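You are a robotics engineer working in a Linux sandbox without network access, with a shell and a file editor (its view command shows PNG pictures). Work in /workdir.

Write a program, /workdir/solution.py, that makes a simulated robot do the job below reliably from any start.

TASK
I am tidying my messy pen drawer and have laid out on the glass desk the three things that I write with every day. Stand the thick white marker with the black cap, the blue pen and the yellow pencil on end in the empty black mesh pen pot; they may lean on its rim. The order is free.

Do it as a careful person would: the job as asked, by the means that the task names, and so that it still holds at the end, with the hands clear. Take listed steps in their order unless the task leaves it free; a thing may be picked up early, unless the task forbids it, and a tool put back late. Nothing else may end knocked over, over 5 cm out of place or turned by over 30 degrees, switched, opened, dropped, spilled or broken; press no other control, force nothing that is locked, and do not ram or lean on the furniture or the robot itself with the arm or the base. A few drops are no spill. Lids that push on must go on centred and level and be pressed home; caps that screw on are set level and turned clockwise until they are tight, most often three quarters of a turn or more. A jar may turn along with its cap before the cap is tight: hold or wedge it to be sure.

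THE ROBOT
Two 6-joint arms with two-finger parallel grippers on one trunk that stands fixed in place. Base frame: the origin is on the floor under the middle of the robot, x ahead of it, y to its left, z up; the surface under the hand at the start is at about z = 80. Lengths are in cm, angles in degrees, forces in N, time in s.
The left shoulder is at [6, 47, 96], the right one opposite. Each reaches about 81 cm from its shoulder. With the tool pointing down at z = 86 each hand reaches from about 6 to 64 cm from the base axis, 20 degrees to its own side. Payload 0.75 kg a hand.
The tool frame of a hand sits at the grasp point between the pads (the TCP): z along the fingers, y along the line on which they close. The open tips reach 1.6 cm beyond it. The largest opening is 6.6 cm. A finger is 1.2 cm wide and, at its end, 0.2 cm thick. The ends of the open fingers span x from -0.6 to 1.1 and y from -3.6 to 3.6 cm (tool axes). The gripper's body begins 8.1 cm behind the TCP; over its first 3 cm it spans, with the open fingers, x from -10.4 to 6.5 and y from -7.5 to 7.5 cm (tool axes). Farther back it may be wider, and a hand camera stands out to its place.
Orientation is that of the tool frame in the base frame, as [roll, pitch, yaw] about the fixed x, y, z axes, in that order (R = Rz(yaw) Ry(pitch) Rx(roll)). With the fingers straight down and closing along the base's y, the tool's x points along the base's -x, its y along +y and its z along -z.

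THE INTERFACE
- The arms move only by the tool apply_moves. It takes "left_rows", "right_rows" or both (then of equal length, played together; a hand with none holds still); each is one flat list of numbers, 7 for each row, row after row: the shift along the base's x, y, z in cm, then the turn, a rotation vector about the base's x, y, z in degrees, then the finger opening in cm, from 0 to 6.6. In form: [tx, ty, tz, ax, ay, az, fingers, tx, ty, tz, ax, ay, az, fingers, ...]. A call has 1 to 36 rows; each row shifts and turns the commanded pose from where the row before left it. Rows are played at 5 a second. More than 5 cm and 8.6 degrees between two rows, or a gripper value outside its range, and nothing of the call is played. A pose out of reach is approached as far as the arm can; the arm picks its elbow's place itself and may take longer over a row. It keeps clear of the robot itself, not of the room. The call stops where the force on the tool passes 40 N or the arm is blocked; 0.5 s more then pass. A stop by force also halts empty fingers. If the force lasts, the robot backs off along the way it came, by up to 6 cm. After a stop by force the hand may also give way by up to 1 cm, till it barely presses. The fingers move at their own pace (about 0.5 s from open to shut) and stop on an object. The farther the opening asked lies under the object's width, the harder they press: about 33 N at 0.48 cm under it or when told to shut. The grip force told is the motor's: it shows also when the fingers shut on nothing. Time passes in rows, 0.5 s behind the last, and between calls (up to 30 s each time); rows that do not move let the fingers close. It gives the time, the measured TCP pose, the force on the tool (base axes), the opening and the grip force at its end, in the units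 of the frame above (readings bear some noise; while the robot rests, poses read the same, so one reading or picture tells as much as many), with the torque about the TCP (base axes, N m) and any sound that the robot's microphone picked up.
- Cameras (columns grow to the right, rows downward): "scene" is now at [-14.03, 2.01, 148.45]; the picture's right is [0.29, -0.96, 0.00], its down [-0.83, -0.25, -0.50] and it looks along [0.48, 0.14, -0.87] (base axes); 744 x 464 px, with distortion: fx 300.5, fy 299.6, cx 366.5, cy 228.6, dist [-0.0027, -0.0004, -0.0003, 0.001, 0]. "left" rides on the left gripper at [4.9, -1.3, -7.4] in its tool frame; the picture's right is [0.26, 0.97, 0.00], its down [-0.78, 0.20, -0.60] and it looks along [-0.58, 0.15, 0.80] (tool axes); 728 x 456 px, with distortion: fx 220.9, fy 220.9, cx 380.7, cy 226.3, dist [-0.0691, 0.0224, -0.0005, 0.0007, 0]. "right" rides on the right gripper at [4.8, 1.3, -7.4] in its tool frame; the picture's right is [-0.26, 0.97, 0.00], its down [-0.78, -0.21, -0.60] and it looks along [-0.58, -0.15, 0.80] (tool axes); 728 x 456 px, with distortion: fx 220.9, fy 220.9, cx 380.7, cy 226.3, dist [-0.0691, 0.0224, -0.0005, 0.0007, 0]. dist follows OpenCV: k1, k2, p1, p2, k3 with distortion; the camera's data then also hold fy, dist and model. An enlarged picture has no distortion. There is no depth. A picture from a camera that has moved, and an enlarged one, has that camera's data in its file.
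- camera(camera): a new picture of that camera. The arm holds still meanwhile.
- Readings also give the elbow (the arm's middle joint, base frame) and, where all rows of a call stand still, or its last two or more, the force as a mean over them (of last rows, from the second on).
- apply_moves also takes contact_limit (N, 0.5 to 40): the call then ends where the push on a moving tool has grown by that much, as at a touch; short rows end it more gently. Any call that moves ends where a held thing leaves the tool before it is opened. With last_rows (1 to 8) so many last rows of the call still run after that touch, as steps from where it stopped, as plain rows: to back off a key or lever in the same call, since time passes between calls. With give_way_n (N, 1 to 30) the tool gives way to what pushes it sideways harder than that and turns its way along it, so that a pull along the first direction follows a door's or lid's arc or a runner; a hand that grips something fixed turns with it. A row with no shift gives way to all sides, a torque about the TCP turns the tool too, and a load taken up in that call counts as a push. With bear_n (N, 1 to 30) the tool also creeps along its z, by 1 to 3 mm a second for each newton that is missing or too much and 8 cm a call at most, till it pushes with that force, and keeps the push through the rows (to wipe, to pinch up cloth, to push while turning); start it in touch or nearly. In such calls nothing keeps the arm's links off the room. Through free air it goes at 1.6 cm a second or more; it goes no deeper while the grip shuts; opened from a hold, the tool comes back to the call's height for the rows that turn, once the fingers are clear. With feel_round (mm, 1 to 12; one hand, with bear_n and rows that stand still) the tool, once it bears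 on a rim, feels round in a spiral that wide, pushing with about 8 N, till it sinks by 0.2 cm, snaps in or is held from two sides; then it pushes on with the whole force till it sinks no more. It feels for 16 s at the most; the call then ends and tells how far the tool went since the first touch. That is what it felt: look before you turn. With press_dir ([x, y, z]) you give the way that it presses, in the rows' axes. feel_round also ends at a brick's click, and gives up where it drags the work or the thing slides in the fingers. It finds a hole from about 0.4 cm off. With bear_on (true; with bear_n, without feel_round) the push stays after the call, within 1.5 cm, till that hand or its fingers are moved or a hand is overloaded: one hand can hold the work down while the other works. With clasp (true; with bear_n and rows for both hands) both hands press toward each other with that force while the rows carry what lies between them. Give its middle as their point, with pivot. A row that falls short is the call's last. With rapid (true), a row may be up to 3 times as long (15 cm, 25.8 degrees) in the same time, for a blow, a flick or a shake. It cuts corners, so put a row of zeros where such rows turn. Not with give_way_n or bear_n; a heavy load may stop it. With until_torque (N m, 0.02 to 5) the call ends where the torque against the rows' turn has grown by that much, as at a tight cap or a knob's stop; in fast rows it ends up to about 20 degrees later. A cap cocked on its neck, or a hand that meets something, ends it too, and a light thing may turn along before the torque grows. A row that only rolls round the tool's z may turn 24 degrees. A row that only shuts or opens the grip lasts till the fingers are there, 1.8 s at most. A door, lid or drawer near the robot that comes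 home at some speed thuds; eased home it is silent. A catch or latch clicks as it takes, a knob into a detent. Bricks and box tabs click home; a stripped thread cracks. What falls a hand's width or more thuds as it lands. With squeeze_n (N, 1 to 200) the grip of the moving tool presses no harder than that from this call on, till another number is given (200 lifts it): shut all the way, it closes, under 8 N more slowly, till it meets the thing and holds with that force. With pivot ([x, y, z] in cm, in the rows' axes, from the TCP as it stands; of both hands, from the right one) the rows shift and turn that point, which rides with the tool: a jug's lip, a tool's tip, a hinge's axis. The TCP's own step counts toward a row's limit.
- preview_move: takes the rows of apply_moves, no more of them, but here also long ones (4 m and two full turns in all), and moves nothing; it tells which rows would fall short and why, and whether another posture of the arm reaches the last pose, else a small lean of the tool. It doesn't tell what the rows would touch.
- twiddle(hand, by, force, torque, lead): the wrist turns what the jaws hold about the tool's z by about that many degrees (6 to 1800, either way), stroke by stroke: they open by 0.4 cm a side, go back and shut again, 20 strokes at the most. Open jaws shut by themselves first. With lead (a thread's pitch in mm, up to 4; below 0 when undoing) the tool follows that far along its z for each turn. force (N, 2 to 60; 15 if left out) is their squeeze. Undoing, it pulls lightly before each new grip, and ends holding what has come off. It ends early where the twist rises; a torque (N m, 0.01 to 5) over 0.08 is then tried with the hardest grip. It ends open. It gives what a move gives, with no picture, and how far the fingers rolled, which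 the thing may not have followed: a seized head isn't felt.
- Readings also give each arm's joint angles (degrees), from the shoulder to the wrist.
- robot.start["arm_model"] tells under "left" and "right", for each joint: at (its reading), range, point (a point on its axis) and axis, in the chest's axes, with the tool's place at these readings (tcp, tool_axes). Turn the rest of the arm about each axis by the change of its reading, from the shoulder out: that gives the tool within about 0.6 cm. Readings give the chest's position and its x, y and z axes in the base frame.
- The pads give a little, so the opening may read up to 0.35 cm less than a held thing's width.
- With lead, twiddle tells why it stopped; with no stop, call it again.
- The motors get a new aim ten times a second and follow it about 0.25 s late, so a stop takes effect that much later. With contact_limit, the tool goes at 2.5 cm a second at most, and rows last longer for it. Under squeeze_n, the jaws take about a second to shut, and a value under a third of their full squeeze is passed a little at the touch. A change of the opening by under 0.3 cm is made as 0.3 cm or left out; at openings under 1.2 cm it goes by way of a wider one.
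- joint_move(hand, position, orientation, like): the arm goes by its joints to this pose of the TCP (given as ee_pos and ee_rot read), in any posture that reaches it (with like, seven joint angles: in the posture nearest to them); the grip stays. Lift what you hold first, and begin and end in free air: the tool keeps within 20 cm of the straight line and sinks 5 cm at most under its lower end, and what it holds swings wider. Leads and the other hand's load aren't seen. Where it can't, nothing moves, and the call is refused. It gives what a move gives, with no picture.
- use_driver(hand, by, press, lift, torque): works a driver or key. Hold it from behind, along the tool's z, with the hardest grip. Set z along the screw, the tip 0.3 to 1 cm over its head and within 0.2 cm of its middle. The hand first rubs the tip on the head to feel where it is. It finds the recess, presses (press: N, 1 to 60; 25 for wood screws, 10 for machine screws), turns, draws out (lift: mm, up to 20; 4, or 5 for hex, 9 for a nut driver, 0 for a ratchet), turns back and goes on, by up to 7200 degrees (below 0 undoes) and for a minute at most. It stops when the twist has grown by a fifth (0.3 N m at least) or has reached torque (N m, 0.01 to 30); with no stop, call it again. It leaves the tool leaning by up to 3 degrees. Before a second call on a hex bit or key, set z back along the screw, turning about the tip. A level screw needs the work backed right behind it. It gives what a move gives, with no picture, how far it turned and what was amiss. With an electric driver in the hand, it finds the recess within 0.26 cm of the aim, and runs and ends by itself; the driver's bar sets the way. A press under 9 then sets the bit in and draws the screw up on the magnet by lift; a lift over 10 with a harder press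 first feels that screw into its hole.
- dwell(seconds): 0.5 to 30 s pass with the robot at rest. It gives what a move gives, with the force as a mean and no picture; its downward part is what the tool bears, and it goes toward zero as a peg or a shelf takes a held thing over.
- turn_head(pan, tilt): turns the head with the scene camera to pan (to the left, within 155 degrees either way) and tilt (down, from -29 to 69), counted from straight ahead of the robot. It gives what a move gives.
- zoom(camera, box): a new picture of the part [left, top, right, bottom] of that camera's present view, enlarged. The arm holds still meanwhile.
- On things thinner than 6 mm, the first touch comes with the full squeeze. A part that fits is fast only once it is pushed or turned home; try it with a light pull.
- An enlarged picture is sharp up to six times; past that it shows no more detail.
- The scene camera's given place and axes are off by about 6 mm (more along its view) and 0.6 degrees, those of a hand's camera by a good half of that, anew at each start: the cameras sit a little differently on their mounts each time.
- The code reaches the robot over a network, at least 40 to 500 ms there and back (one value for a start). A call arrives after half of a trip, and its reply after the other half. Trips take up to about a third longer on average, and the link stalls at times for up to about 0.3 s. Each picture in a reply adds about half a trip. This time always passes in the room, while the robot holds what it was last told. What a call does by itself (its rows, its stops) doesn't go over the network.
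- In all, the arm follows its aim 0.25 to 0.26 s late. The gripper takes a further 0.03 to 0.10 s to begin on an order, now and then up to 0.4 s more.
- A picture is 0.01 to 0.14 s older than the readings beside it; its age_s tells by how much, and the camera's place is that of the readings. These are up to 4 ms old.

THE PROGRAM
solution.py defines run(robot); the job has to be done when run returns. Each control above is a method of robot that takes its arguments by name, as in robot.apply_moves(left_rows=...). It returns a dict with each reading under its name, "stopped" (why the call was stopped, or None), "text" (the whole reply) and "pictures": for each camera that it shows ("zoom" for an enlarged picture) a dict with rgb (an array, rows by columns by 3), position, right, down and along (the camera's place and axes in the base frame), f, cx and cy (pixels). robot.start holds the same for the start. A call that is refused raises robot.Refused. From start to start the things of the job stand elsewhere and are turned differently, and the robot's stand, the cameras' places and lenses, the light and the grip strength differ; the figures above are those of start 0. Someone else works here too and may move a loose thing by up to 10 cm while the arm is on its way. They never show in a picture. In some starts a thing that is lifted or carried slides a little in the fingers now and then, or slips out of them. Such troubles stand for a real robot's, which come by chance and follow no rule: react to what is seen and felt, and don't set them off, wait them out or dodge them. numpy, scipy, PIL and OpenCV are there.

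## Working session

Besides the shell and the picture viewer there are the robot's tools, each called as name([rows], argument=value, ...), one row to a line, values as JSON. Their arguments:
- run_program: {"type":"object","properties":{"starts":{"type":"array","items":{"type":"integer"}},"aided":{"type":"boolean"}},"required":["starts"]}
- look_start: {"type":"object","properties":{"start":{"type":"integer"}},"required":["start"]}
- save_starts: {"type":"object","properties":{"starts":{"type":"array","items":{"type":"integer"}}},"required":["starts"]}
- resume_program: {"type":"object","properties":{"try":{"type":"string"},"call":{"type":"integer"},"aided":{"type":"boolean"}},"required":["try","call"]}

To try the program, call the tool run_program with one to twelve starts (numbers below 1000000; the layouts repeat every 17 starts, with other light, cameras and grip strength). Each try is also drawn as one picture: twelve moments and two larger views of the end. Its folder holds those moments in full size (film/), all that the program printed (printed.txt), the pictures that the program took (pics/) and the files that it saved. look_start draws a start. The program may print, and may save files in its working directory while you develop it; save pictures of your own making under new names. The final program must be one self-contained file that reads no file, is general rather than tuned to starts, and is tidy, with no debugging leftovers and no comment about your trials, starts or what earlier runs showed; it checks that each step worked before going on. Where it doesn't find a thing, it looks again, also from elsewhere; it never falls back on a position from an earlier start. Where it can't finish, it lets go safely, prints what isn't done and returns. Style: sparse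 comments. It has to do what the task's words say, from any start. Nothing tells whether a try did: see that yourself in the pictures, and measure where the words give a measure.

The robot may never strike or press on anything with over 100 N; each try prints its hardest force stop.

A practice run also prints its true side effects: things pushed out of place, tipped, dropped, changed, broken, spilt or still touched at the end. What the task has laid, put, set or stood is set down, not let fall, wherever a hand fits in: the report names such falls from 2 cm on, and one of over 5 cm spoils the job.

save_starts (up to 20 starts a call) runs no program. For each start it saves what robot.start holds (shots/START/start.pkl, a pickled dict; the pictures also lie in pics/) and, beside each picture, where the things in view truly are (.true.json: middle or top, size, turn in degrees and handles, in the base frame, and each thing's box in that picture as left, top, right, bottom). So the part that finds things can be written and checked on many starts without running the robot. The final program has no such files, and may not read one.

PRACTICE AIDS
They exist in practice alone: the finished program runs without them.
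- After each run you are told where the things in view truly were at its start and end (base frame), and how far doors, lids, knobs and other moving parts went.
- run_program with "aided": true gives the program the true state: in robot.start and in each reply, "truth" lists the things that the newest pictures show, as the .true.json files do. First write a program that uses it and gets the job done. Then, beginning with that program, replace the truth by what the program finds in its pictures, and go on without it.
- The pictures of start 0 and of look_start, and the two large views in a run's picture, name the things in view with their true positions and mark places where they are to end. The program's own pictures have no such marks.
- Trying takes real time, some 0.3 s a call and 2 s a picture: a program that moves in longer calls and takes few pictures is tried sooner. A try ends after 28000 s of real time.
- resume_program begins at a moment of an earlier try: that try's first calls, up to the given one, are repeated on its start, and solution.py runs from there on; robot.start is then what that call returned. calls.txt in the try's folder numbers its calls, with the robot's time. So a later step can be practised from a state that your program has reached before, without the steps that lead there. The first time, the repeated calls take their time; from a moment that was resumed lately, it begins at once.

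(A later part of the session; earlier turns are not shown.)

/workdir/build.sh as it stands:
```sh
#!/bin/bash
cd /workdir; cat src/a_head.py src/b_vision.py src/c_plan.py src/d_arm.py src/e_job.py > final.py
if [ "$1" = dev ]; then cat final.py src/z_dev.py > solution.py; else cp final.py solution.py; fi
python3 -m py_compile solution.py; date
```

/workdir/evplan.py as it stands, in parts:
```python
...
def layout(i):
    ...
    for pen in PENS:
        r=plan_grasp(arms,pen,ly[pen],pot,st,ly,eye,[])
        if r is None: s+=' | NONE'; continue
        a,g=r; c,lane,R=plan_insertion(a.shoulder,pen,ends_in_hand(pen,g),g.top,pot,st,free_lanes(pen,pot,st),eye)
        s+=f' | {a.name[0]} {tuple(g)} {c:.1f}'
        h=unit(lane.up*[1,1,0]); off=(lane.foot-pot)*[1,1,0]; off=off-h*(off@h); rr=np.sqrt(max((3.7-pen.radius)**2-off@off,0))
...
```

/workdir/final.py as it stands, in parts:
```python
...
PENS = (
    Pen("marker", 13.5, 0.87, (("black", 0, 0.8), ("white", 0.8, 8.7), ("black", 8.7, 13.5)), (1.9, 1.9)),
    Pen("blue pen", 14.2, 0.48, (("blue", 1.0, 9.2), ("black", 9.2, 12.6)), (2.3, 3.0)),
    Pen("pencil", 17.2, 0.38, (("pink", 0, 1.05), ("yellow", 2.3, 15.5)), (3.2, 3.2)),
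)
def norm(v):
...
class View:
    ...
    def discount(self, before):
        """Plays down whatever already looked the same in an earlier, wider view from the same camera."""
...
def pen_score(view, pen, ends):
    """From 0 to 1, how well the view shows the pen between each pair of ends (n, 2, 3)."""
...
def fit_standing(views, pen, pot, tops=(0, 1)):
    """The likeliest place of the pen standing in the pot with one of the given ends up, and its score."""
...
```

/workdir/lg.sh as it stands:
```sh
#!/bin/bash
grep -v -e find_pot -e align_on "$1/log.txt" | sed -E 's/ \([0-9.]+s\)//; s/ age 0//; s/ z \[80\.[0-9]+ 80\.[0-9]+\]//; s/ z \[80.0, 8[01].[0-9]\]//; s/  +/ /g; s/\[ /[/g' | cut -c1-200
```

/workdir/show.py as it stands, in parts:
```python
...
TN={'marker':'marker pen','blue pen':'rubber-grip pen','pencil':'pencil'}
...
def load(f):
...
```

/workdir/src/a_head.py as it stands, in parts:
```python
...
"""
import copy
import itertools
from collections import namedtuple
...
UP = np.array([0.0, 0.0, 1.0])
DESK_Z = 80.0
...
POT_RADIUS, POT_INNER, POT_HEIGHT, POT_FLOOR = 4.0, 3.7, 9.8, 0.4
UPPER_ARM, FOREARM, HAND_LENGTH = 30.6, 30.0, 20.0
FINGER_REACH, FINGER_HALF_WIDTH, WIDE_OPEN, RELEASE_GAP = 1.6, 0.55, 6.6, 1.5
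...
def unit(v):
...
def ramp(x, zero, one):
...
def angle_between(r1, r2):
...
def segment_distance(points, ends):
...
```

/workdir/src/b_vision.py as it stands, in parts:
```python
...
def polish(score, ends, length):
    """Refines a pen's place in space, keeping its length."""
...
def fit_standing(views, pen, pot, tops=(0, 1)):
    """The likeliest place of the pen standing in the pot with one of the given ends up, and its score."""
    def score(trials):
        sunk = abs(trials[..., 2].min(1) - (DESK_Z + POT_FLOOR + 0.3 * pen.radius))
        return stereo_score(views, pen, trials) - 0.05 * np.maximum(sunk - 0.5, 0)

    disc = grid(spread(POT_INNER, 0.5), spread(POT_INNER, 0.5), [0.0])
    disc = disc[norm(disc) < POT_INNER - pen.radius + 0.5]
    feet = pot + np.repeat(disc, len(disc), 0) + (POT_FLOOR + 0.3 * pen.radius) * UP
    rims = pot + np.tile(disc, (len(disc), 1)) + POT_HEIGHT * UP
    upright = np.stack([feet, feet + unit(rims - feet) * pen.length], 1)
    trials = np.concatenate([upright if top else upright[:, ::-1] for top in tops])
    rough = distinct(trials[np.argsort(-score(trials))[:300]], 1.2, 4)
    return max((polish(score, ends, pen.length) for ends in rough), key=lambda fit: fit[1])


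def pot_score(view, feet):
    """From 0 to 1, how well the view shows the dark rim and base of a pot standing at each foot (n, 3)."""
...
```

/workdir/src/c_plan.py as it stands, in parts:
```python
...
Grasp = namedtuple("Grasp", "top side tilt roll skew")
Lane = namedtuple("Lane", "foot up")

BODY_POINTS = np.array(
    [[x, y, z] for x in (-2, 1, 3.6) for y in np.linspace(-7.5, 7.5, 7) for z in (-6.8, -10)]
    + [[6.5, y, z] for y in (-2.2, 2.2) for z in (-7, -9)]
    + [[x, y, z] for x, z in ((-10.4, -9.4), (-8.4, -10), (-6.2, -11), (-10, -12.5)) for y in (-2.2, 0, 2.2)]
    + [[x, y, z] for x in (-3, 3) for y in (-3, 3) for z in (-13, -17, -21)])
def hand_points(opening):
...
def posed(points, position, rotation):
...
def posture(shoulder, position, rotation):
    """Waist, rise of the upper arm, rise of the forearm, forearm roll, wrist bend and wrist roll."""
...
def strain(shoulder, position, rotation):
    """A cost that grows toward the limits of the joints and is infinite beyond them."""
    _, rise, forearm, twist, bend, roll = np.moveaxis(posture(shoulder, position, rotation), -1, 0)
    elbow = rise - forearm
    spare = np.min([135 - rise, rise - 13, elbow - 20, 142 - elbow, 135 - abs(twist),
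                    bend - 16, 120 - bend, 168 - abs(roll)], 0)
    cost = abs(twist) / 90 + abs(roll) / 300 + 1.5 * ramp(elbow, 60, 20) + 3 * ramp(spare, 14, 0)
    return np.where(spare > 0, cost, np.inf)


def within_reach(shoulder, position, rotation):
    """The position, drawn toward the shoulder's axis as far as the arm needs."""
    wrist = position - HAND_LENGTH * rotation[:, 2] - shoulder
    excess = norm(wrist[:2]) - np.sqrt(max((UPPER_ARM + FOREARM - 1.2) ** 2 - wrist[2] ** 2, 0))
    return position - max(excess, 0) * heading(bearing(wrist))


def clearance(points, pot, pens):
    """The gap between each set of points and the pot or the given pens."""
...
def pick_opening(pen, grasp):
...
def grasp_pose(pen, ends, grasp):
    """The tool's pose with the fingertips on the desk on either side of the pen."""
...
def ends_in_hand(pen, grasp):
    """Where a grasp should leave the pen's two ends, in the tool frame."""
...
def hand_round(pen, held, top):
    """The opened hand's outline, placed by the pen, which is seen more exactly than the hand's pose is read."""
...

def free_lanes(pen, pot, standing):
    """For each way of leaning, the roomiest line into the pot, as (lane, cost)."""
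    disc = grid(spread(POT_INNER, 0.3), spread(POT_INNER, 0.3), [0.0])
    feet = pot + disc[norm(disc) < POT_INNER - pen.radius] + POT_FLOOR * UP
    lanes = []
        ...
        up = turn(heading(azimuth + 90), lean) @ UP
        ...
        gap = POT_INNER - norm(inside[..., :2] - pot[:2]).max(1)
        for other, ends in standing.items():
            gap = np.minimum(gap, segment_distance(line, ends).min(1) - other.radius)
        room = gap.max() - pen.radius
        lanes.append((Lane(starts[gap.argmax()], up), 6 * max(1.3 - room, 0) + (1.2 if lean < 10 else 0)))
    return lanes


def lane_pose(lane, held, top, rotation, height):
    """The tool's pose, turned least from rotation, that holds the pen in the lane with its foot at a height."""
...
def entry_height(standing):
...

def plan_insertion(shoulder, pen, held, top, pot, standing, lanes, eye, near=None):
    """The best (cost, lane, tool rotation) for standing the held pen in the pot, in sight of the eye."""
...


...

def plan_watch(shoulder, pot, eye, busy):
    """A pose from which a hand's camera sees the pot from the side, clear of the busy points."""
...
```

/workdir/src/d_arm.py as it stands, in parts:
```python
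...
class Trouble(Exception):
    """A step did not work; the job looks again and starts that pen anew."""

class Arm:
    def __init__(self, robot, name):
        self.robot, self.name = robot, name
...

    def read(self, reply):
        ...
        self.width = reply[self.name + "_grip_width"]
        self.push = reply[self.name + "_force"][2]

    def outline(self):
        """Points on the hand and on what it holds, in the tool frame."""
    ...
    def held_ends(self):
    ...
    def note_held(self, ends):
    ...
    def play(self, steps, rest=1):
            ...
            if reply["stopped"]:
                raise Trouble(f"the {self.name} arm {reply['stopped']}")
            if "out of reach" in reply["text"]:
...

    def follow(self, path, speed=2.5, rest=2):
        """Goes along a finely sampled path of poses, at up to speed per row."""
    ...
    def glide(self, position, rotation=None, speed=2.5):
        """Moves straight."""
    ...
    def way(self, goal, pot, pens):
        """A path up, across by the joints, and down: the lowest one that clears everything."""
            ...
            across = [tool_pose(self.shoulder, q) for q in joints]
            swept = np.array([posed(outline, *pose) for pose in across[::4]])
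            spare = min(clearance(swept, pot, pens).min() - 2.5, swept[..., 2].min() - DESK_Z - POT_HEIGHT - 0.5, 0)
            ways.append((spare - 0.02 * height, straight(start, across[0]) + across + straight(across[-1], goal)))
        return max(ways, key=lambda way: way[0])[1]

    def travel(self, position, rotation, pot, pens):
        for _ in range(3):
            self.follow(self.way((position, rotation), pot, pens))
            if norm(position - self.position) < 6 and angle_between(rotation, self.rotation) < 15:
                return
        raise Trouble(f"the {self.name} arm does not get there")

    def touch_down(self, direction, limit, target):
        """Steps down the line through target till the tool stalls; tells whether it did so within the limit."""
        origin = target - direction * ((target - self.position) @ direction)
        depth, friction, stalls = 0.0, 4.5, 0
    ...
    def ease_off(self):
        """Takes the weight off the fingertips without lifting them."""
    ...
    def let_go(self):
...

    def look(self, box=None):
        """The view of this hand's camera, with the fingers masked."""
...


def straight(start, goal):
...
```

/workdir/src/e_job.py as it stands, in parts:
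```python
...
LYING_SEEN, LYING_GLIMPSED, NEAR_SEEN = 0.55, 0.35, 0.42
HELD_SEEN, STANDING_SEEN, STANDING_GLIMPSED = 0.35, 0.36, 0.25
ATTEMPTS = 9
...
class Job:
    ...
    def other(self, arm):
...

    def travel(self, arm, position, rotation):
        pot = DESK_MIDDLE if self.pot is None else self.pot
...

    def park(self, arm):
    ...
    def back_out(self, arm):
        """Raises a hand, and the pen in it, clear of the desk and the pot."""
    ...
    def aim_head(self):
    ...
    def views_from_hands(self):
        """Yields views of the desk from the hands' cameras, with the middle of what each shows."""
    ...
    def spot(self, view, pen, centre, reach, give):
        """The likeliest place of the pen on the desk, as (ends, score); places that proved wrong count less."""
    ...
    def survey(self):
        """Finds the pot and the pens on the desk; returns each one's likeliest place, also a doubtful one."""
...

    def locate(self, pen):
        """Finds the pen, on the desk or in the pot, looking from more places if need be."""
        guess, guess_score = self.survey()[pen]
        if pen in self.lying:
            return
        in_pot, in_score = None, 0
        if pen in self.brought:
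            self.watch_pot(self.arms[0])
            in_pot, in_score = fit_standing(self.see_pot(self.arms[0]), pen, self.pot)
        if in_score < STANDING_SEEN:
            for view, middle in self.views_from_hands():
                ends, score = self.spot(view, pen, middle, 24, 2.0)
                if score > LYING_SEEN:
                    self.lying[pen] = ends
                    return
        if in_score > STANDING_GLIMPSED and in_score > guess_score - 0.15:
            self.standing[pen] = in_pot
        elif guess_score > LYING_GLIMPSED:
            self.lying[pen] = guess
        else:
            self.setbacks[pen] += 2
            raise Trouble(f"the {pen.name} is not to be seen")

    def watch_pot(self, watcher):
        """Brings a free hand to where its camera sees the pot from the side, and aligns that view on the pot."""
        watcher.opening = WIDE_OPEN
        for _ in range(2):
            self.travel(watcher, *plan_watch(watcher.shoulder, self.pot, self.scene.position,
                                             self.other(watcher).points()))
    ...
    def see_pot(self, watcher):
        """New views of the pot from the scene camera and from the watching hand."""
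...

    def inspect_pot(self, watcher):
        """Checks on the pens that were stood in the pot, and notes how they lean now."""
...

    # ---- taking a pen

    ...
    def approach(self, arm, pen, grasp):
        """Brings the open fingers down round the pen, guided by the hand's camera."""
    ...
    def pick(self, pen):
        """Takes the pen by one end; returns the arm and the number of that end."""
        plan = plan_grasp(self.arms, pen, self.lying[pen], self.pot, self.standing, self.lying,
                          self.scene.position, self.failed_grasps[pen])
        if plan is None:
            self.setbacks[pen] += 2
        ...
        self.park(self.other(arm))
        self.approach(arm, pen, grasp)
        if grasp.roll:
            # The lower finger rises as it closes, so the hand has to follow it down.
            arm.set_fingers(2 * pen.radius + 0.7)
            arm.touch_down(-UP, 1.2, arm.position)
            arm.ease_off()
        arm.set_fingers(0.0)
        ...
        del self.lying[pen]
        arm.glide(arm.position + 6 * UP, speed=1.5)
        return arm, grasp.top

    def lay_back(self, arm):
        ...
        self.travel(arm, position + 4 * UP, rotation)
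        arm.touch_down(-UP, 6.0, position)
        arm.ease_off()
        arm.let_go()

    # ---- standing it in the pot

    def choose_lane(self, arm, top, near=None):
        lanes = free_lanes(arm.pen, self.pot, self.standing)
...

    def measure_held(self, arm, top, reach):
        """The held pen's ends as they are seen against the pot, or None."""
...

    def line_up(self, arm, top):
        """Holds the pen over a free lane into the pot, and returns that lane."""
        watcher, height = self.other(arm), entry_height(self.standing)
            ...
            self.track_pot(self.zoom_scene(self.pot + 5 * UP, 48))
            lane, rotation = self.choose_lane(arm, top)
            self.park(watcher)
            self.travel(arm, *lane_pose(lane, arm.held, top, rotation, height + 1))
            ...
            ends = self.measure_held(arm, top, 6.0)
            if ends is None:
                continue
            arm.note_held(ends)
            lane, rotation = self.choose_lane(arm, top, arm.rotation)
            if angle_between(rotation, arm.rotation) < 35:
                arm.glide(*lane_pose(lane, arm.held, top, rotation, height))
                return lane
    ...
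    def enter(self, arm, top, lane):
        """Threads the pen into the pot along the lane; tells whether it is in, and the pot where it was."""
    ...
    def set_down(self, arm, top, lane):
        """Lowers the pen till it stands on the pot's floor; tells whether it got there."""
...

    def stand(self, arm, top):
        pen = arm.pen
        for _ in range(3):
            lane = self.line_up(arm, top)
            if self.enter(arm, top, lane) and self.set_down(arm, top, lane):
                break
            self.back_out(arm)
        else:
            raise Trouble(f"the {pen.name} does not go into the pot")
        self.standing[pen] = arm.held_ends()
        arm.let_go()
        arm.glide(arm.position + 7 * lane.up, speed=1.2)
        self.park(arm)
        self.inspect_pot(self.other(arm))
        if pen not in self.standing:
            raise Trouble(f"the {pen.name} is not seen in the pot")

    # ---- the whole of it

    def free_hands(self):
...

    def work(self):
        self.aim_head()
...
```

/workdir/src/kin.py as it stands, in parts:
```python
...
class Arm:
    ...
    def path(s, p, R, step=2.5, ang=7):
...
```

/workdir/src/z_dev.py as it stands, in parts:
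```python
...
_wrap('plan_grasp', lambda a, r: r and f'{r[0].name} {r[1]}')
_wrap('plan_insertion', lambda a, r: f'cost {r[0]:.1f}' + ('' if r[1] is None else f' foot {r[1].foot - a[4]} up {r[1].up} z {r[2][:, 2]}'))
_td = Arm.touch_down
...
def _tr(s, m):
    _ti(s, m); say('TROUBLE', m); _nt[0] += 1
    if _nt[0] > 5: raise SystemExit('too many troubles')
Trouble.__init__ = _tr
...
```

```bash
cd /workdir && cat ev5.py; ./lg.sh runs/012_start5 | head -14
```

```text
"""held / standing evaluation over dumps"""
import sys,glob,time,os; sys.path.insert(0,'/workdir')
from show import *
np.set_printoptions(precision=2,suppress=True,linewidth=200)
def true_ends(t,pen):
    dz=t['foot_top_z'][1]-t['foot_top_z'][0]; tl=np.radians(t['tilt'])
    return np.array(t['centre']),t['yaw'],t['tilt']
res={0:[],1:[]};st={0:[],1:[]};neg={0:[],1:[]};ims=[]
for run in sorted(sum([glob.glob(f'/workdir/runs/{p}') for p in sys.argv[2:]],[])):
    fs=sorted(glob.glob(run+'/d*.pkl'))
    if not fs: continue
    bg=load(fs[0])['args'][0]; pot=None
    for f in fs:
        if 'find_pot' in f: pot=pickle.load(open(f,'rb'))['result'][0]
        if sys.argv[1] not in f: continue
        for disc in (1,):
            d=load(f); vs,pen=d['args'][:2]; t=d['truth'].get(TN[pen.name]); tp=d['truth'].get('pen pot')
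            if not t or not tp: continue
            if disc: vs[0].discount(bg)
            off=np.r_[pot[:2]-tp['centre'][:2],0]; c=np.array(t['centre'])+off
            inpot=np.linalg.norm((c-pot)[:2])<4
            if 'held' in f:
                e,s=F.fit_held(*d['args'])
                if np.linalg.norm((c-pot)[:2])>14: neg[disc].append(s); continue
                err=e.mean(0)-c; res[disc].append((np.linalg.norm(err[:2]),err[2],s,f.split('runs/')[1][:15],pen.name))
                if disc and np.linalg.norm(err[:2])>1.0: ims+=draw(d,(e,s))
            else:
                e,s=F.fit_standing(*d['args'])
                if inpot: err=e.mean(0)-c; res[disc].append((np.linalg.norm(err[:2]),err[2],s,f.split('runs/')[1][:15],pen.name))
                else: neg[disc].append(s)
                if disc and inpot and np.linalg.norm(err[:2])>0.8: ims+=draw(d,(e,s))
                for other in F.PENS:
                    to=d['truth'].get(TN[other.name])
                    if other!=pen and (not to or to['centre'][2]<83): neg[disc].append(F.fit_standing(vs,other,pot)[1])
for disc in (1,):
    R=res[disc]; print('discount',disc,len(R),'xy err',np.percentile([r[0] for r in R],[50,90,100]),'z',np.percentile([r[1] for r in R],[0,10,50,90,100]),'score',np.percentile([r[2] for r in R],[0,10,50]),'neg',np.sort(neg[disc])[::-1][:5])
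    for r in sorted(R,key=lambda r:-r[0])[:5]: print('   %.2f %.2f %.2f'%r[:3],*r[3:])
if ims: montage(ims[:12],4)
 8.2 #2 find_lying marker [47.86 -26.68 80.87] yaw 94 [0.92 0.91 0.66 0.53] true [46.2, -26.3, 80.9] yaw 92.0
 8.2 #3 find_lying blue pen [59.39 -24.37 80.48] yaw -171 [0.62 0.38 0.35 0.34] true [57.2, -23.9, 80.5] yaw -170.0
 8.2 #4 find_lying pencil [43.4 12.41 80.38] yaw -130 [0.95 0.47 0.26 0.26] true [42.3, 12.7, 80.4] yaw -131.0
 8.2 #5 plan_grasp right Grasp(top=0, side=-1, tilt=28, roll=0, skew=0)
 19.9 #6 fit_lying marker [46.24 -26.57 80.87] yaw 92 0.61 true [46.2, -26.3, 80.9] yaw 92.0
 19.9 #7 fit_lying marker [46.38 -30.55 80.87] yaw -87 0.33 true [46.2, -26.3, 80.9] yaw 92.0
 19.9 #9 fit_lying marker [47.83 -26.64 80.87] yaw 94 0.93 true [46.2, -26.3, 80.9] yaw 92.0
 22.6 #10 fit_lying marker [45.73 -25.02 80.87] yaw 91 0.36 true [46.0, -34.1, 80.9] yaw 92.0
 22.6 TROUBLE the marker is not where it was seen
 29.4 #12 find_lying marker [47.82 -34.56 80.87] yaw 93 [0.93 0.88 0.78 0.56] true [46.0, -34.1, 80.9] yaw 92.0
 29.4 #13 find_lying blue pen [59.36 -24.41 80.48] yaw -171 [0.61 0.38 0.35 0.34] true [57.2, -23.9, 80.5] yaw -170.0
 29.4 #14 find_lying pencil [43.33 12.4 80.38] yaw -130 [0.96 0.93 0.48 0.26] true [42.3, 12.7, 80.4] yaw -131.0
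 29.4 #15 plan_grasp right Grasp(top=0, side=-1, tilt=28, roll=0, skew=0)
 38.9 #16 fit_lying marker [46.01 -34.58 80.87] yaw 92 0.68 true [46.0, -34.1, 80.9] yaw 92.0
```

```bash
cd /workdir && cat > ev6.py <<'EOF'
"""per-view standing scores"""
import sys,glob; sys.path.insert(0,'/workdir')
from show import *
np.set_printoptions(precision=2,suppress=True,linewidth=200)
P=[];N=[]
for run in sorted(sum([glob.glob(f'/workdir/runs/{p}') for p in sys.argv[1:]],[])):
    fs=sorted(glob.glob(run+'/d*.pkl'))
    if not fs: continue
    bg=load(fs[0])['args'][0]; pot=None
    for f in fs:
        if 'find_pot' in f: pot=pickle.load(open(f,'rb'))['result'][0]
        if 'standing' not in f: continue
        d=load(f); vs,pen=d['args'][:2]; t=d['truth'].get(TN[pen.name]); tp=d['truth'].get('pen pot')
        if not t or not tp: continue
        vs[0].discount(bg)
        c=np.array(t['centre'])+np.r_[pot[:2]-tp['centre'][:2],0]
        def sc(p,tops):
            e,s=F.fit_standing(vs,p,pot,tops); return e,[s]+[F.pen_score(v,p,e[None])[0] for v in vs]
        if np.linalg.norm((c-pot)[:2])<4:
            e,s=sc(pen,d['args'][3] if len(d['args'])>3 else (0,1)); P.append(s+[np.linalg.norm((e.mean(0)-c)[:2]),F.PENS.index(pen)])
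        if pen==F.PENS[0]:
          for o in F.PENS:
            to=d['truth'].get(TN[o.name])
            if o!=pen and (not to or to['centre'][2]<83): N.append(sc(o,(0,1))[1]+[0,F.PENS.index(o)])
P=np.array(P);N=np.array(N)
print(len(P),len(N));print(P[np.argsort(P[:,0])][:10]);print(N[np.argsort(-N[:,1:3].max(1))][:8])
EOF
time python3 ev6.py '011*' '012*'
```

```text
54 30
[[0.15 0.   0.71 0.48 2.  ]
 [0.19 0.33 0.1  1.91 1.  ]
 [0.23 0.03 0.94 1.63 2.  ]
 [0.25 0.05 0.9  1.51 2.  ]
 [0.27 0.12 0.54 1.1  1.  ]
 [0.31 0.15 0.61 1.   1.  ]
 [0.39 0.34 0.44 0.31 0.  ]
 [0.39 0.34 0.44 0.33 0.  ]
 [0.39 0.26 0.57 0.24 1.  ]
 [0.4  0.42 0.37 0.09 0.  ]]
[[0.16 0.36 0.06 0.   1.  ]
 [0.19 0.32 0.1  0.   1.  ]
 [0.13 0.27 0.06 0.   1.  ]
 [0.21 0.22 0.2  0.   1.  ]
 [0.18 0.21 0.17 0.   1.  ]
 [0.17 0.2  0.14 0.   1.  ]
 [0.15 0.12 0.18 0.   1.  ]
 [0.13 0.18 0.09 0.   1.  ]]
real	1m27.875s
user	1m18.558s
sys	0m4.080s
```

```bash
cd /workdir && grep -H "fit_standing blue" runs/01[12]*/log.txt | awk '{print $1,$3,$0}' | sed -E 's/.*(runs[^:]*).*(#[0-9]+) fit_standing(.*)\(.*/\1 \2 \3/' | cut -c1-170 | grep -E "\] 0\.[0-3][0-9] true"
```

```text
runs/011_start4/log.txt #97  blue pen [40.38 -2.67 87.18] yaw 170 z [94.03 80.32] 0.39 true [38.6, -2.5, 86.4] yaw 171.0 z [80.1, 92.7] age 0 
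runs/012_start4/log.txt #70  blue pen [37.71 -4.29 87.35] yaw 169 z [80.85 93.86] 0.31 true [37.6, -3.6, 87.1] yaw 138.0 z [80.3, 94.0] age 0 
runs/012_start4/log.txt #97  blue pen [37.42 -5.27 85.91] yaw -178 z [80.13 91.69] 0.19 true [37.6, -3.6, 87.1] yaw 138.0 z [80.3, 94.0] age 0 
runs/012_start4/log.txt #104  blue pen [37.81 -4.54 87.45] yaw 175 z [81.  93.9] 0.27 true [37.6, -3.6, 87.1] yaw 138.0 z [80.3, 94.0] age 0 
```

```bash
cd /workdir && python3 show.py 2 runs/012_start4/d070* runs/012_start4/d097*
```

```text
(no output)
```

View /tmp/m.png

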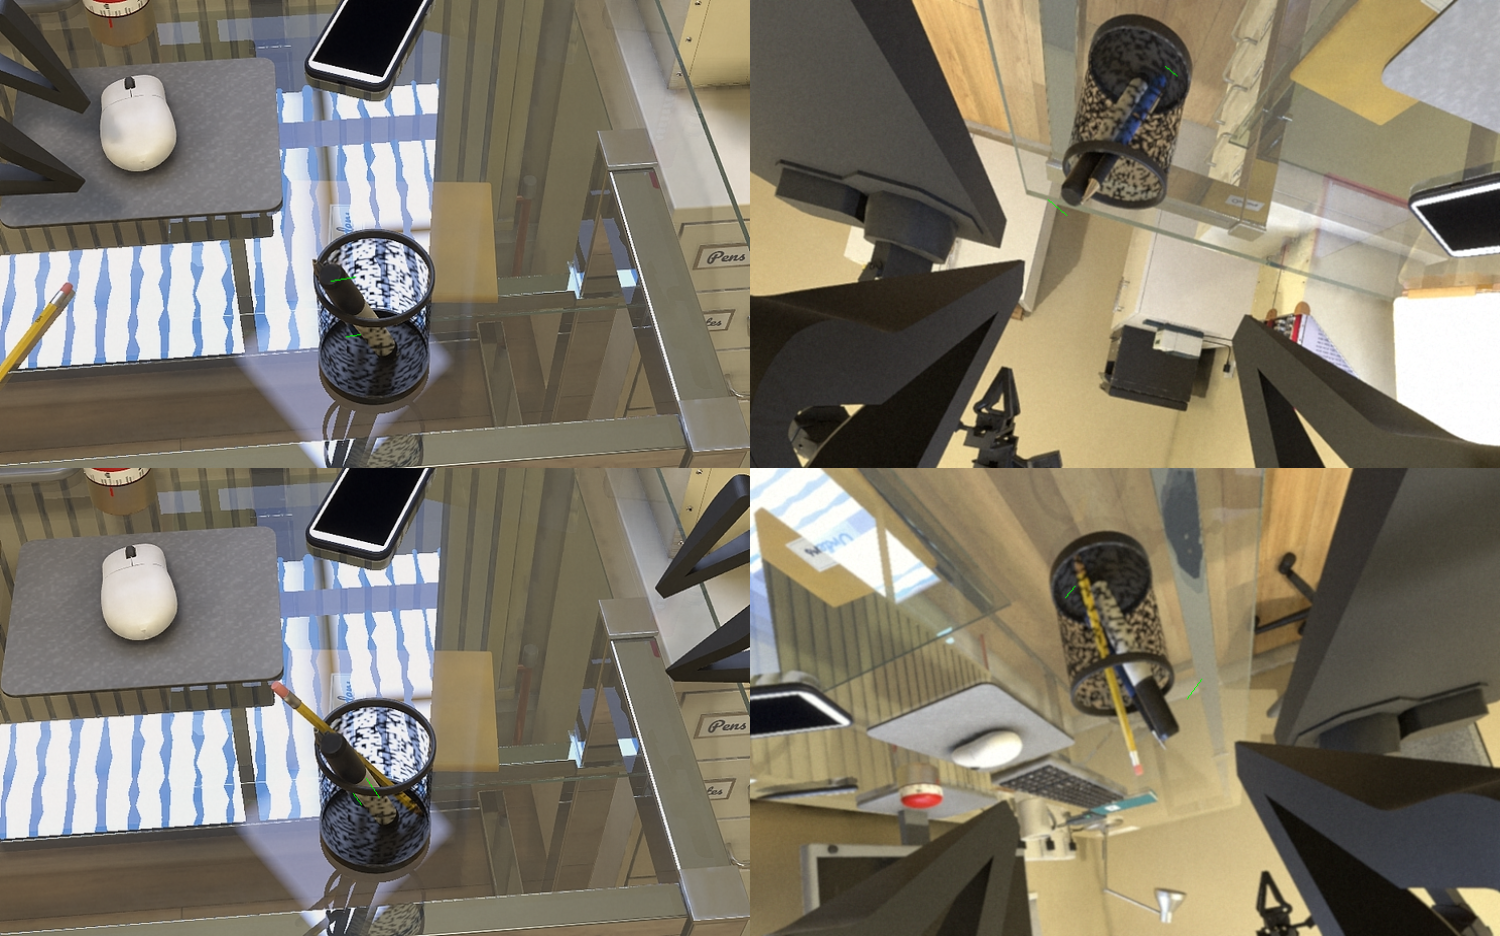

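```bash
cd /workdir && cp -r src src_bak1 && python3 - <<'EOF'
import re
def sub(path, old, new, count=1):
    s=open(path).read()
    assert s.count(old)>=1, (path, old[:60])
    open(path,'w').write(s.replace(old,new,count))

# ---- planning
P='src/c_plan.py'
sub(P,'''Lane = namedtuple("Lane", "foot up")
''','''Lane = namedtuple("Lane", "foot up")
# eye: the scene camera's place; standing and lying: the ends of each pen.
Layout = namedtuple("Layout", "pot standing lying eye")
''')
sub(P,'''elbow - 20, 142 - elbow''','''elbow - 28, 142 - elbow''')
sub(P,'''1.5 * ramp(elbow, 60, 20)''','''3 * ramp(elbow, 65, 28)''')
sub(P,'''    """The position, drawn toward the shoulder's axis as far as the arm needs."""''','''    """The position, drawn toward the shoulder's axis till the elbow is well bent."""''')
sub(P,'''(UPPER_ARM + FOREARM - 1.2) ** 2''','''EASY_REACH ** 2''')
sub('src/a_head.py','''UPPER_ARM, FOREARM, HAND_LENGTH = 30.6, 30.0, 20.0''','''UPPER_ARM, FOREARM, HAND_LENGTH, EASY_REACH = 30.6, 30.0, 20.0, 56.0''')
s=open(P).read()
a=s.index('def plan_insertion'); b=s.index('def plan_watch')
s=s[:a]+'''def hidden_share(body, targets, eye):
    """From 0 to 1, how much of the targets the body's points hide from the eye."""
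    return np.mean([ramp(segment_distance(body, np.array([target, eye])).min(), 4.5, 1.5) for target in targets])


def plan_insertion(shoulder, pen, held, top, layout, lanes, near=None, shun=()):
    """The best (cost, lane, tool rotation) for standing the held pen in the pot in sight of the scene camera."""
    points = hand_round(pen, held, top)
    best = (np.inf, None, None)
    for lane, lane_cost in lanes:
        _, first = lane_pose(lane, held, top, np.eye(3) if near is None else near, lane.foot[2])
        rotations = Rotation.from_rotvec(np.outer(np.arange(0, 360, 15), lane.up), degrees=True).as_matrix() @ first
        positions = lane.foot - rotations @ held[1 - top]
        lift = lane.up * (entry_height(layout.standing) - lane.foot[2]) / lane.up[2]
        costs = lane_cost + np.maximum(*(strain(shoulder, positions + k * lift, rotations) for k in (0, 1)))
        costs += sum(4 * ramp(angle_between(rotations, rotation), 50, 15) for rotation in shun)
        if near is not None:
            costs += angle_between(rotations, near) / 15
        stations = lane.foot + np.outer([0.1, 0.35, 0.6], lane.up) * pen.length
        for i in np.argsort(costs):
            if costs[i] >= best[0]:
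                break
            hand = posed(points, positions[i], rotations[i])
            gap = clearance(np.vstack([hand, hand + 2 * lane.up]), layout.pot, layout.standing)
            body = hand[:len(BODY_POINTS)]
            hidden = hidden_share(body, stations, layout.eye) + hidden_share(body + lift, stations + lift, layout.eye)
            cost = costs[i] + 2 * max(2 - gap, 0) + 10 * max(0.7 - gap, 0) + 2.5 * hidden
            if gap > 0.15 and hand[:, 2].min() > DESK_Z + 4 and cost < best[0]:
                best = (cost, lane, rotations[i])
    return best


def plan_grasp(arms, pen, layout, tried):
    """The best (arm, grasp) for taking the pen from the desk to the pot, or None."""
    lanes = free_lanes(pen, layout)
    others = {other: ends for other, ends in {**layout.lying, **layout.standing}.items() if other != pen}
    best, best_cost = None, np.inf
    for arm, top, side, tilt in itertools.product(arms, (0, 1), (-1, 1), (28, 34, 20, 10, 0)):
        options = []
        for roll, skew in itertools.product((0, 8, -8, 16, -16, 24, -24), (0, 9, -9, 18, -18)):
            grasp = Grasp(top, side, tilt, roll, skew)
            position, rotation = grasp_pose(pen, layout.lying[pen], grasp)
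            cost = (abs(roll) / 7 + (roll / 16) ** 2 + abs(skew) / 6 + abs(tilt - 28) / 12 + 3 * (side > 0)
                    + (pen.grips[top] - min(pen.grips)) + 1.5 * tried.count((arm, top))
                    + strain(arm.shoulder, position + np.outer([0, 4], UP), rotation).max())
            if cost < best_cost:
                hand = posed(hand_points(pick_opening(pen, grasp)), position, rotation)
                gap = clearance(np.vstack([hand + rise * UP for rise in (0, 3, 6, 9)]), layout.pot, others)
                lowest = hand[:len(BODY_POINTS), 2].min() - DESK_Z
                trunk = norm(hand[:, :2] - arm.shoulder[:2]).min()
                if gap > 0.5 and lowest > 2 and trunk > 13:
                    options.append((cost + 2.5 * max(3 - gap, 0) + max(5 - lowest, 0) + ramp(trunk, 18, 13), grasp))
        if options and min(options)[0] < best_cost:
            cost, grasp = min(options)
            cost += plan_insertion(arm.shoulder, pen, ends_in_hand(pen, grasp), top, layout, lanes)[0]
            if cost < best_cost:
                best, best_cost = (arm, grasp), cost
    return best


'''+s[b:]
s=s.replace('''def free_lanes(pen, pot, standing):
    """For each way of leaning, the roomiest line into the pot, as (lane, cost)."""
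''','''def free_lanes(pen, layout):
    """For each way of leaning, the roomiest line into the pot, as (lane, cost)."""
    pot = layout.pot
''').replace('''        for other, ends in standing.items():
            gap = np.minimum(gap, segment_distance(line''','''        for other, ends in layout.standing.items():
            gap = np.minimum(gap, segment_distance(line''').replace('''        lanes.append((Lane(starts[gap.argmax()], up), 6 * max(1.3 - room, 0) + (1.2 if lean < 10 else 0)))
''','''        end_on = ramp(up @ unit(layout.eye - pot), 0.85, 0.97)
        lanes.append((Lane(starts[gap.argmax()], up), 6 * max(1.3 - room, 0) + 1.2 * (lean < 10) + 1.5 * end_on))
''')
open(P,'w').write(s)

# ---- arm
D='src/d_arm.py'
sub(D,'''class Arm:
''','''class Halt(Trouble):
    """The arm was stopped in its move."""


class Arm:
''')
sub(D,'''        self.push = reply[self.name + "_force"][2]
''','''        self.push = reply[self.name + "_force"][2]
        self.elbow = reply[self.name + "_joint angles"][3]
''')
sub(D,'''raise Trouble(f"the {self.name} arm {reply['stopped']}")''','''raise Halt(f"the {self.name} arm {reply['stopped']}")''')
sub(D,'''            self.follow(self.way((position, rotation), pot, pens))
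''','''            try:
                self.follow(self.way((position, rotation), pot, pens))
            except Halt:
                # Near full stretch the joints' friction alone can read as a push.
                if self.elbow > 55:
                    raise
                continue
''')
sub(D,'''            swept = np.array([posed(outline, *pose) for pose in across[::4]])
            spare = min(clearance(swept, pot, pens).min() - 2.5, swept[..., 2].min() - DESK_Z - POT_HEIGHT - 0.5, 0)
            ways.append((spare - 0.02 * height, straight(start, across[0]) + across + straight(across[-1], goal)))
''','''            swept = np.array([posed(outline, *pose) for pose in across[::4]])
            spare = min(clearance(swept, pot, pens).min() - 2.5, swept[..., 2].min() - DESK_Z - POT_HEIGHT - 0.5, 0)
            ways.append((spare - 0.02 * height, straight(start, across[0]) + across + straight(across[-1], goal)))
''')

# ---- job
E='src/e_job.py'
sub(E,'HELD_SEEN, STANDING_SEEN, STANDING_GLIMPSED = 0.35, 0.36, 0.25','HELD_SEEN, STANDING_SEEN = 0.35, 0.42')
sub(E,'''    def travel(self, arm, position, rotation):''','''    def layout(self):
        return Layout(self.pot, self.standing, self.lying, self.scene.position)

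    def travel(self, arm, position, rotation):''')
s=open(E).read()
a=s.index('    def locate(self, pen):'); b=s.index('    def watch_pot(')
s=s[:a]+'''    def locate(self, pen):
        """Finds the pen, on the desk or in the pot, looking from more places if need be."""
        guess, guess_score = self.survey()[pen]
        if pen in self.brought and (guess_score < LYING_SEEN or segment_distance(self.pot, guess) < 12):
            for watcher in self.arms:
                self.park(self.other(watcher))
                self.watch_pot(watcher)
                ends, score = fit_standing(self.see_pot(watcher), pen, self.pot)
                if score > max(STANDING_SEEN, guess_score - 0.1):
                    self.standing[pen] = ends
                    self.lying.pop(pen, None)
                if pen in self.standing or pen in self.lying:
                    return
        if pen in self.lying:
            return
        for view, middle in self.views_from_hands():
            ends, score = self.spot(view, pen, middle, 24, 2.0)
            if score > LYING_SEEN:
                # The scene camera places things more exactly.
                agree = guess_score > LYING_GLIMPSED and norm(ends - guess).max() < 5
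                self.lying[pen] = guess if agree else ends
                return
        if guess_score < LYING_GLIMPSED:
            self.setbacks[pen] += 2
            raise Trouble(f"the {pen.name} is not to be seen")
        self.lying[pen] = guess

'''+s[b:]
a=s.index('    def inspect_pot('); b=s.index('    # ---- taking a pen')
s=s[:a]+'''    def inspect_pot(self, watcher, newest):
        """Notes how the pens in the pot lean now; tells whether the newest one is seen there."""
        views, seen = self.see_pot(watcher), set()
        for pen, known in self.standing.items():
            ends, score = fit_standing(views, pen, self.pot, [known[:, 2].argmax()])
            if score > STANDING_SEEN:
                seen.add(pen)
            if pen in seen or pen is newest:
                self.standing[pen] = ends
        return newest in seen

    def confirm_standing(self, arm, pen):
        """Looks for the released pen in the pot from both sides; if the others hide it, checks the desk instead."""
        if self.inspect_pot(self.other(arm), pen):
            return
        self.park(self.other(arm))
        self.watch_pot(arm)
        if self.inspect_pot(arm, pen):
            return
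        ends = self.standing.pop(pen)
        self.survey()
        if pen in self.lying:
            raise Trouble(f"the {pen.name} did not stay in the pot")
        print(f"The {pen.name} went into the pot and is not on the desk, but it cannot be made out in there.")
        self.standing[pen] = ends

'''+s[b:]
s=s.replace('''        plan = plan_grasp(self.arms, pen, self.lying[pen], self.pot, self.standing, self.lying,
                          self.scene.position, self.failed_grasps[pen])
''','''        plan = plan_grasp(self.arms, pen, self.layout(), self.failed_grasps[pen])
''')
s=s.replace('''        self.approach(arm, pen, grasp)
        if grasp.roll:''','''        try:
            self.approach(arm, pen, grasp)
        except Halt:
            self.failed_grasps[pen].append((arm, grasp.top))
            raise
        if grasp.roll:''')
s=s.replace('''        arm.glide(arm.position + 6 * UP, speed=1.5)
''','''        arm.glide(within_reach(arm.shoulder, arm.position + 6 * UP, arm.rotation), speed=1.5)
''')
s=s.replace('''        arm.touch_down(-UP, 6.0, position)
        arm.ease_off()
        arm.let_go()
''','''        arm.put_down(position)
''')
a=s.index('    def choose_lane('); b=s.index('    def measure_held')
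s=s[:a]+'''    def choose_lane(self, arm, top, near=None, shun=()):
        lanes = free_lanes(arm.pen, self.layout())
        _, lane, rotation = plan_insertion(arm.shoulder, arm.pen, arm.held, top, self.layout(), lanes, near, shun)
        if lane is None:
            raise Trouble(f"there is no way into the pot for the {arm.pen.name} as it is held")
        return lane, rotation

'''+s[b:]
s=s.replace('''    def line_up(self, arm, top):
        """Holds the pen over a free lane into the pot, and returns that lane."""''','''    def line_up(self, arm, top, shun):
        """Holds the pen over a free lane into the pot, and returns that lane. Poses that fail are added to shun."""''')
s=s.replace('''            lane, rotation = self.choose_lane(arm, top)
''','''            lane, rotation = self.choose_lane(arm, top, shun=shun)
''')
s=s.replace('''            if ends is None:
                continue
            arm.note_held(ends)
            lane, rotation = self.choose_lane(arm, top, arm.rotation)
''','''            if ends is None:
                shun.append(rotation)
                continue
            arm.note_held(ends)
            lane, rotation = self.choose_lane(arm, top, arm.rotation, shun)
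''')
a=s.index('    def stand(self'); b=s.index('    # ---- the whole of it')
s=s[:a]+'''    def stand(self, arm, top):
        pen, shun = arm.pen, []
        for _ in range(3):
            lane = self.line_up(arm, top, shun)
            if self.enter(arm, top, lane) and self.set_down(arm, top, lane):
                break
            shun.append(arm.rotation)
            self.back_out(arm)
        else:
            raise Trouble(f"the {pen.name} does not go into the pot")
        self.standing[pen] = arm.held_ends()
        arm.let_go()
        arm.glide(arm.position + 7 * lane.up, speed=1.2)
        self.park(arm)
        self.confirm_standing(arm, pen)

'''+s[b:]
a=s.index('    def work(self):')
s=s[:a]+'''    def recover(self):
        for _ in range(3):
            try:
                return self.free_hands()
            except Trouble as trouble:
                print(f"Setback: {trouble}.")
        raise Trouble("the hands do not get clear")

    def work(self):
        self.aim_head()
        for pen in iter(self.next_pen, None):
            try:
                self.locate(pen)
                if pen in self.lying:
                    self.stand(*self.pick(pen))
            except (Trouble, self.robot.Refused) as trouble:
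                print(f"Setback: {trouble}.")
                self.recover()
            self.setbacks[pen] += 1
        self.recover()

    def give_up(self):
        """Sets down whatever is still held, right where it is."""
        for arm in self.arms:
            with contextlib.suppress(Trouble, self.robot.Refused):
                if arm.pen is not None:
                    arm.put_down(arm.position + (DESK_Z - arm.points()[:, 2].min()) * UP)
                    self.back_out(arm)


def run(robot):
    job = Job(robot)
    try:
        job.work()
    except (Trouble, robot.Refused) as trouble:
        print(f"Stopped: {trouble}.")
        job.give_up()
    left = [pen.name for pen in PENS if pen not in job.standing]
    print("Not done: not in the pot: " + ", ".join(left) + "." if left else "All three stand in the pot.")
'''
open(E,'w').write(s)
sub('src/a_head.py','import copy\n','import contextlib\nimport copy\n')
sub(D,'''    def look(self, box=None):''','''    def put_down(self, target):
        """Lowers the held pen toward target till it rests on something, and lets go."""
        self.touch_down(-UP, self.position[2] - target[2] + 2.5, target)
        self.ease_off()
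        self.let_go()

    def look(self, box=None):''')
B='src/b_vision.py'
sub(B,'''    """The likeliest place of the pen standing in the pot with one of the given ends up, and its score."""''','''    """The likeliest place of the pen standing in the pot with one of the given ends up, and its best view's score."""''')
sub(B,'''    return max((polish(score, ends, pen.length) for ends in rough), key=lambda fit: fit[1])


def pot_score''','''    ends, _ = max((polish(score, ends, pen.length) for ends in rough), key=lambda fit: fit[1])
    return ends, max(pen_score(view, pen, ends[None])[0] for view in views)


def pot_score''')
sub('src/z_dev.py',"r[1].foot - a[4]","r[1].foot - a[4].pot")
sub('src/z_dev.py',"_nt[0] > 5","_nt[0] > 8")
sub('evplan.py',"r=plan_grasp(arms,pen,ly[pen],pot,st,ly,eye,[])","L=Layout(pot,st,ly,eye); r=plan_grasp(arms,pen,L,[])")
sub('evplan.py',"g.top,pot,st,free_lanes(pen,pot,st),eye)","g.top,L,free_lanes(pen,L))")
sub('evplan.py',"{tuple(g)} {c:.1f}'","{tuple(g)} {c:.1f} e{np.subtract(*posture(a.shoulder,*grasp_pose(pen,ly[pen],g))[1:3]):.0f}'")
EOF
./build.sh dev && time python3 evplan.py
```

```text
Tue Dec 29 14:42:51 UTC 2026
 0 | l (1, -1, 28, 0, 0) 2.7 e67 | l (0, -1, 28, 8, 0) 5.5 e45 | l (1, -1, 28, 0, 0) 3.7 e99 3.6
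 1 | r (0, -1, 28, 0, 0) 3.3 e92 | r (0, -1, 20, 0, 0) 10.5 e102 | l (0, -1, 28, 0, 0) 4.6 e69 3.9
 2 | r (1, -1, 28, 0, 0) 3.2 e99 | r (0, -1, 20, 0, 0) 11.2 e86 | l (0, -1, 20, 0, -9) 4.9 e88 5.1
 3 | r (1, -1, 28, 0, 0) 2.8 e108 | r (1, -1, 28, 0, -9) 6.6 e73 | l (0, -1, 28, 0, 0) 8.0 e56 4.0
 4 | r (1, -1, 28, 0, 0) 2.6 e55 | r (0, -1, 20, -16, -9) 5.8 e41 | l (0, -1, 20, 0, 0) 6.4 e51 4.6
 5 | r (0, -1, 28, 0, 0) 2.6 e94 | r (1, -1, 20, 0, 0) 6.7 e83 | r (1, -1, 28, 0, -9) 4.0 e48 4.2
 6 | r (1, -1, 28, 0, 0) 2.6 e53 | r (0, -1, 10, -16, 0) 6.6 e46 | r (0, -1, 28, 0, 0) 3.9 e80 3.9
 7 | r (1, -1, 28, 0, 0) 2.9 e103 | r (0, -1, 0, -8, 0) 6.2 e50 | l (0, -1, 28, 0, 0) 5.3 e73 4.1
 8 | r (0, -1, 28, 0, 0) 2.8 e116 | r (1, -1, 28, 0, -9) 6.2 e86 | l (1, -1, 20, 0, -9) 6.6 e95 3.6
 9 | r (0, -1, 28, 0, 0) 2.6 e115 | r (1, -1, 20, 0, 0) 6.8 e102 | r (1, 1, 28, 0, 0) 3.7 e56 4.8
10 | r (0, -1, 28, -8, 0) 3.0 e89 | r (0, -1, 0, 0, 0) 7.7 e43 | r (0, -1, 10, -8, 0) 4.3 e47 5.7
11 | r (0, -1, 28, 0, 0) 3.1 e71 | r (0, -1, 10, 0, 0) 10.1 e71 | l (0, -1, 10, 0, 0) 3.8 e109 4.9
12 | r (0, -1, 28, 0, 0) 2.7 e118 | r (0, 1, 20, 0, 0) 6.0 e96 | l (0, -1, 28, 0, 0) 4.7 e77 3.8
13 | r (1, -1, 28, 0, 0) 2.8 e96 | r (1, -1, 28, 0, 0) 6.2 e96 | l (0, -1, 28, 0, 0) 4.6 e77 3.8
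14 | r (0, -1, 28, 0, 0) 3.2 e65 | r (1, -1, 28, -8, 0) 12.2 e44 | l (0, -1, 10, 0, 0) 4.2 e118 4.5
15 | r (1, -1, 28, 0, 0) 2.7 e70 | r (0, -1, 28, 0, 0) 5.6 e108 | l (0, -1, 28, 0, 0) 5.1 e112 5.9
16 | r (1, -1, 28, 0, 0) 2.7 e106 | r (0, -1, 28, 0, 0) 5.6 e95 | l (1, -1, 28, 0, 0) 5.9 e76 4.8
real	1m15.849s
user	1m9.052s
sys	0m0.141s
```

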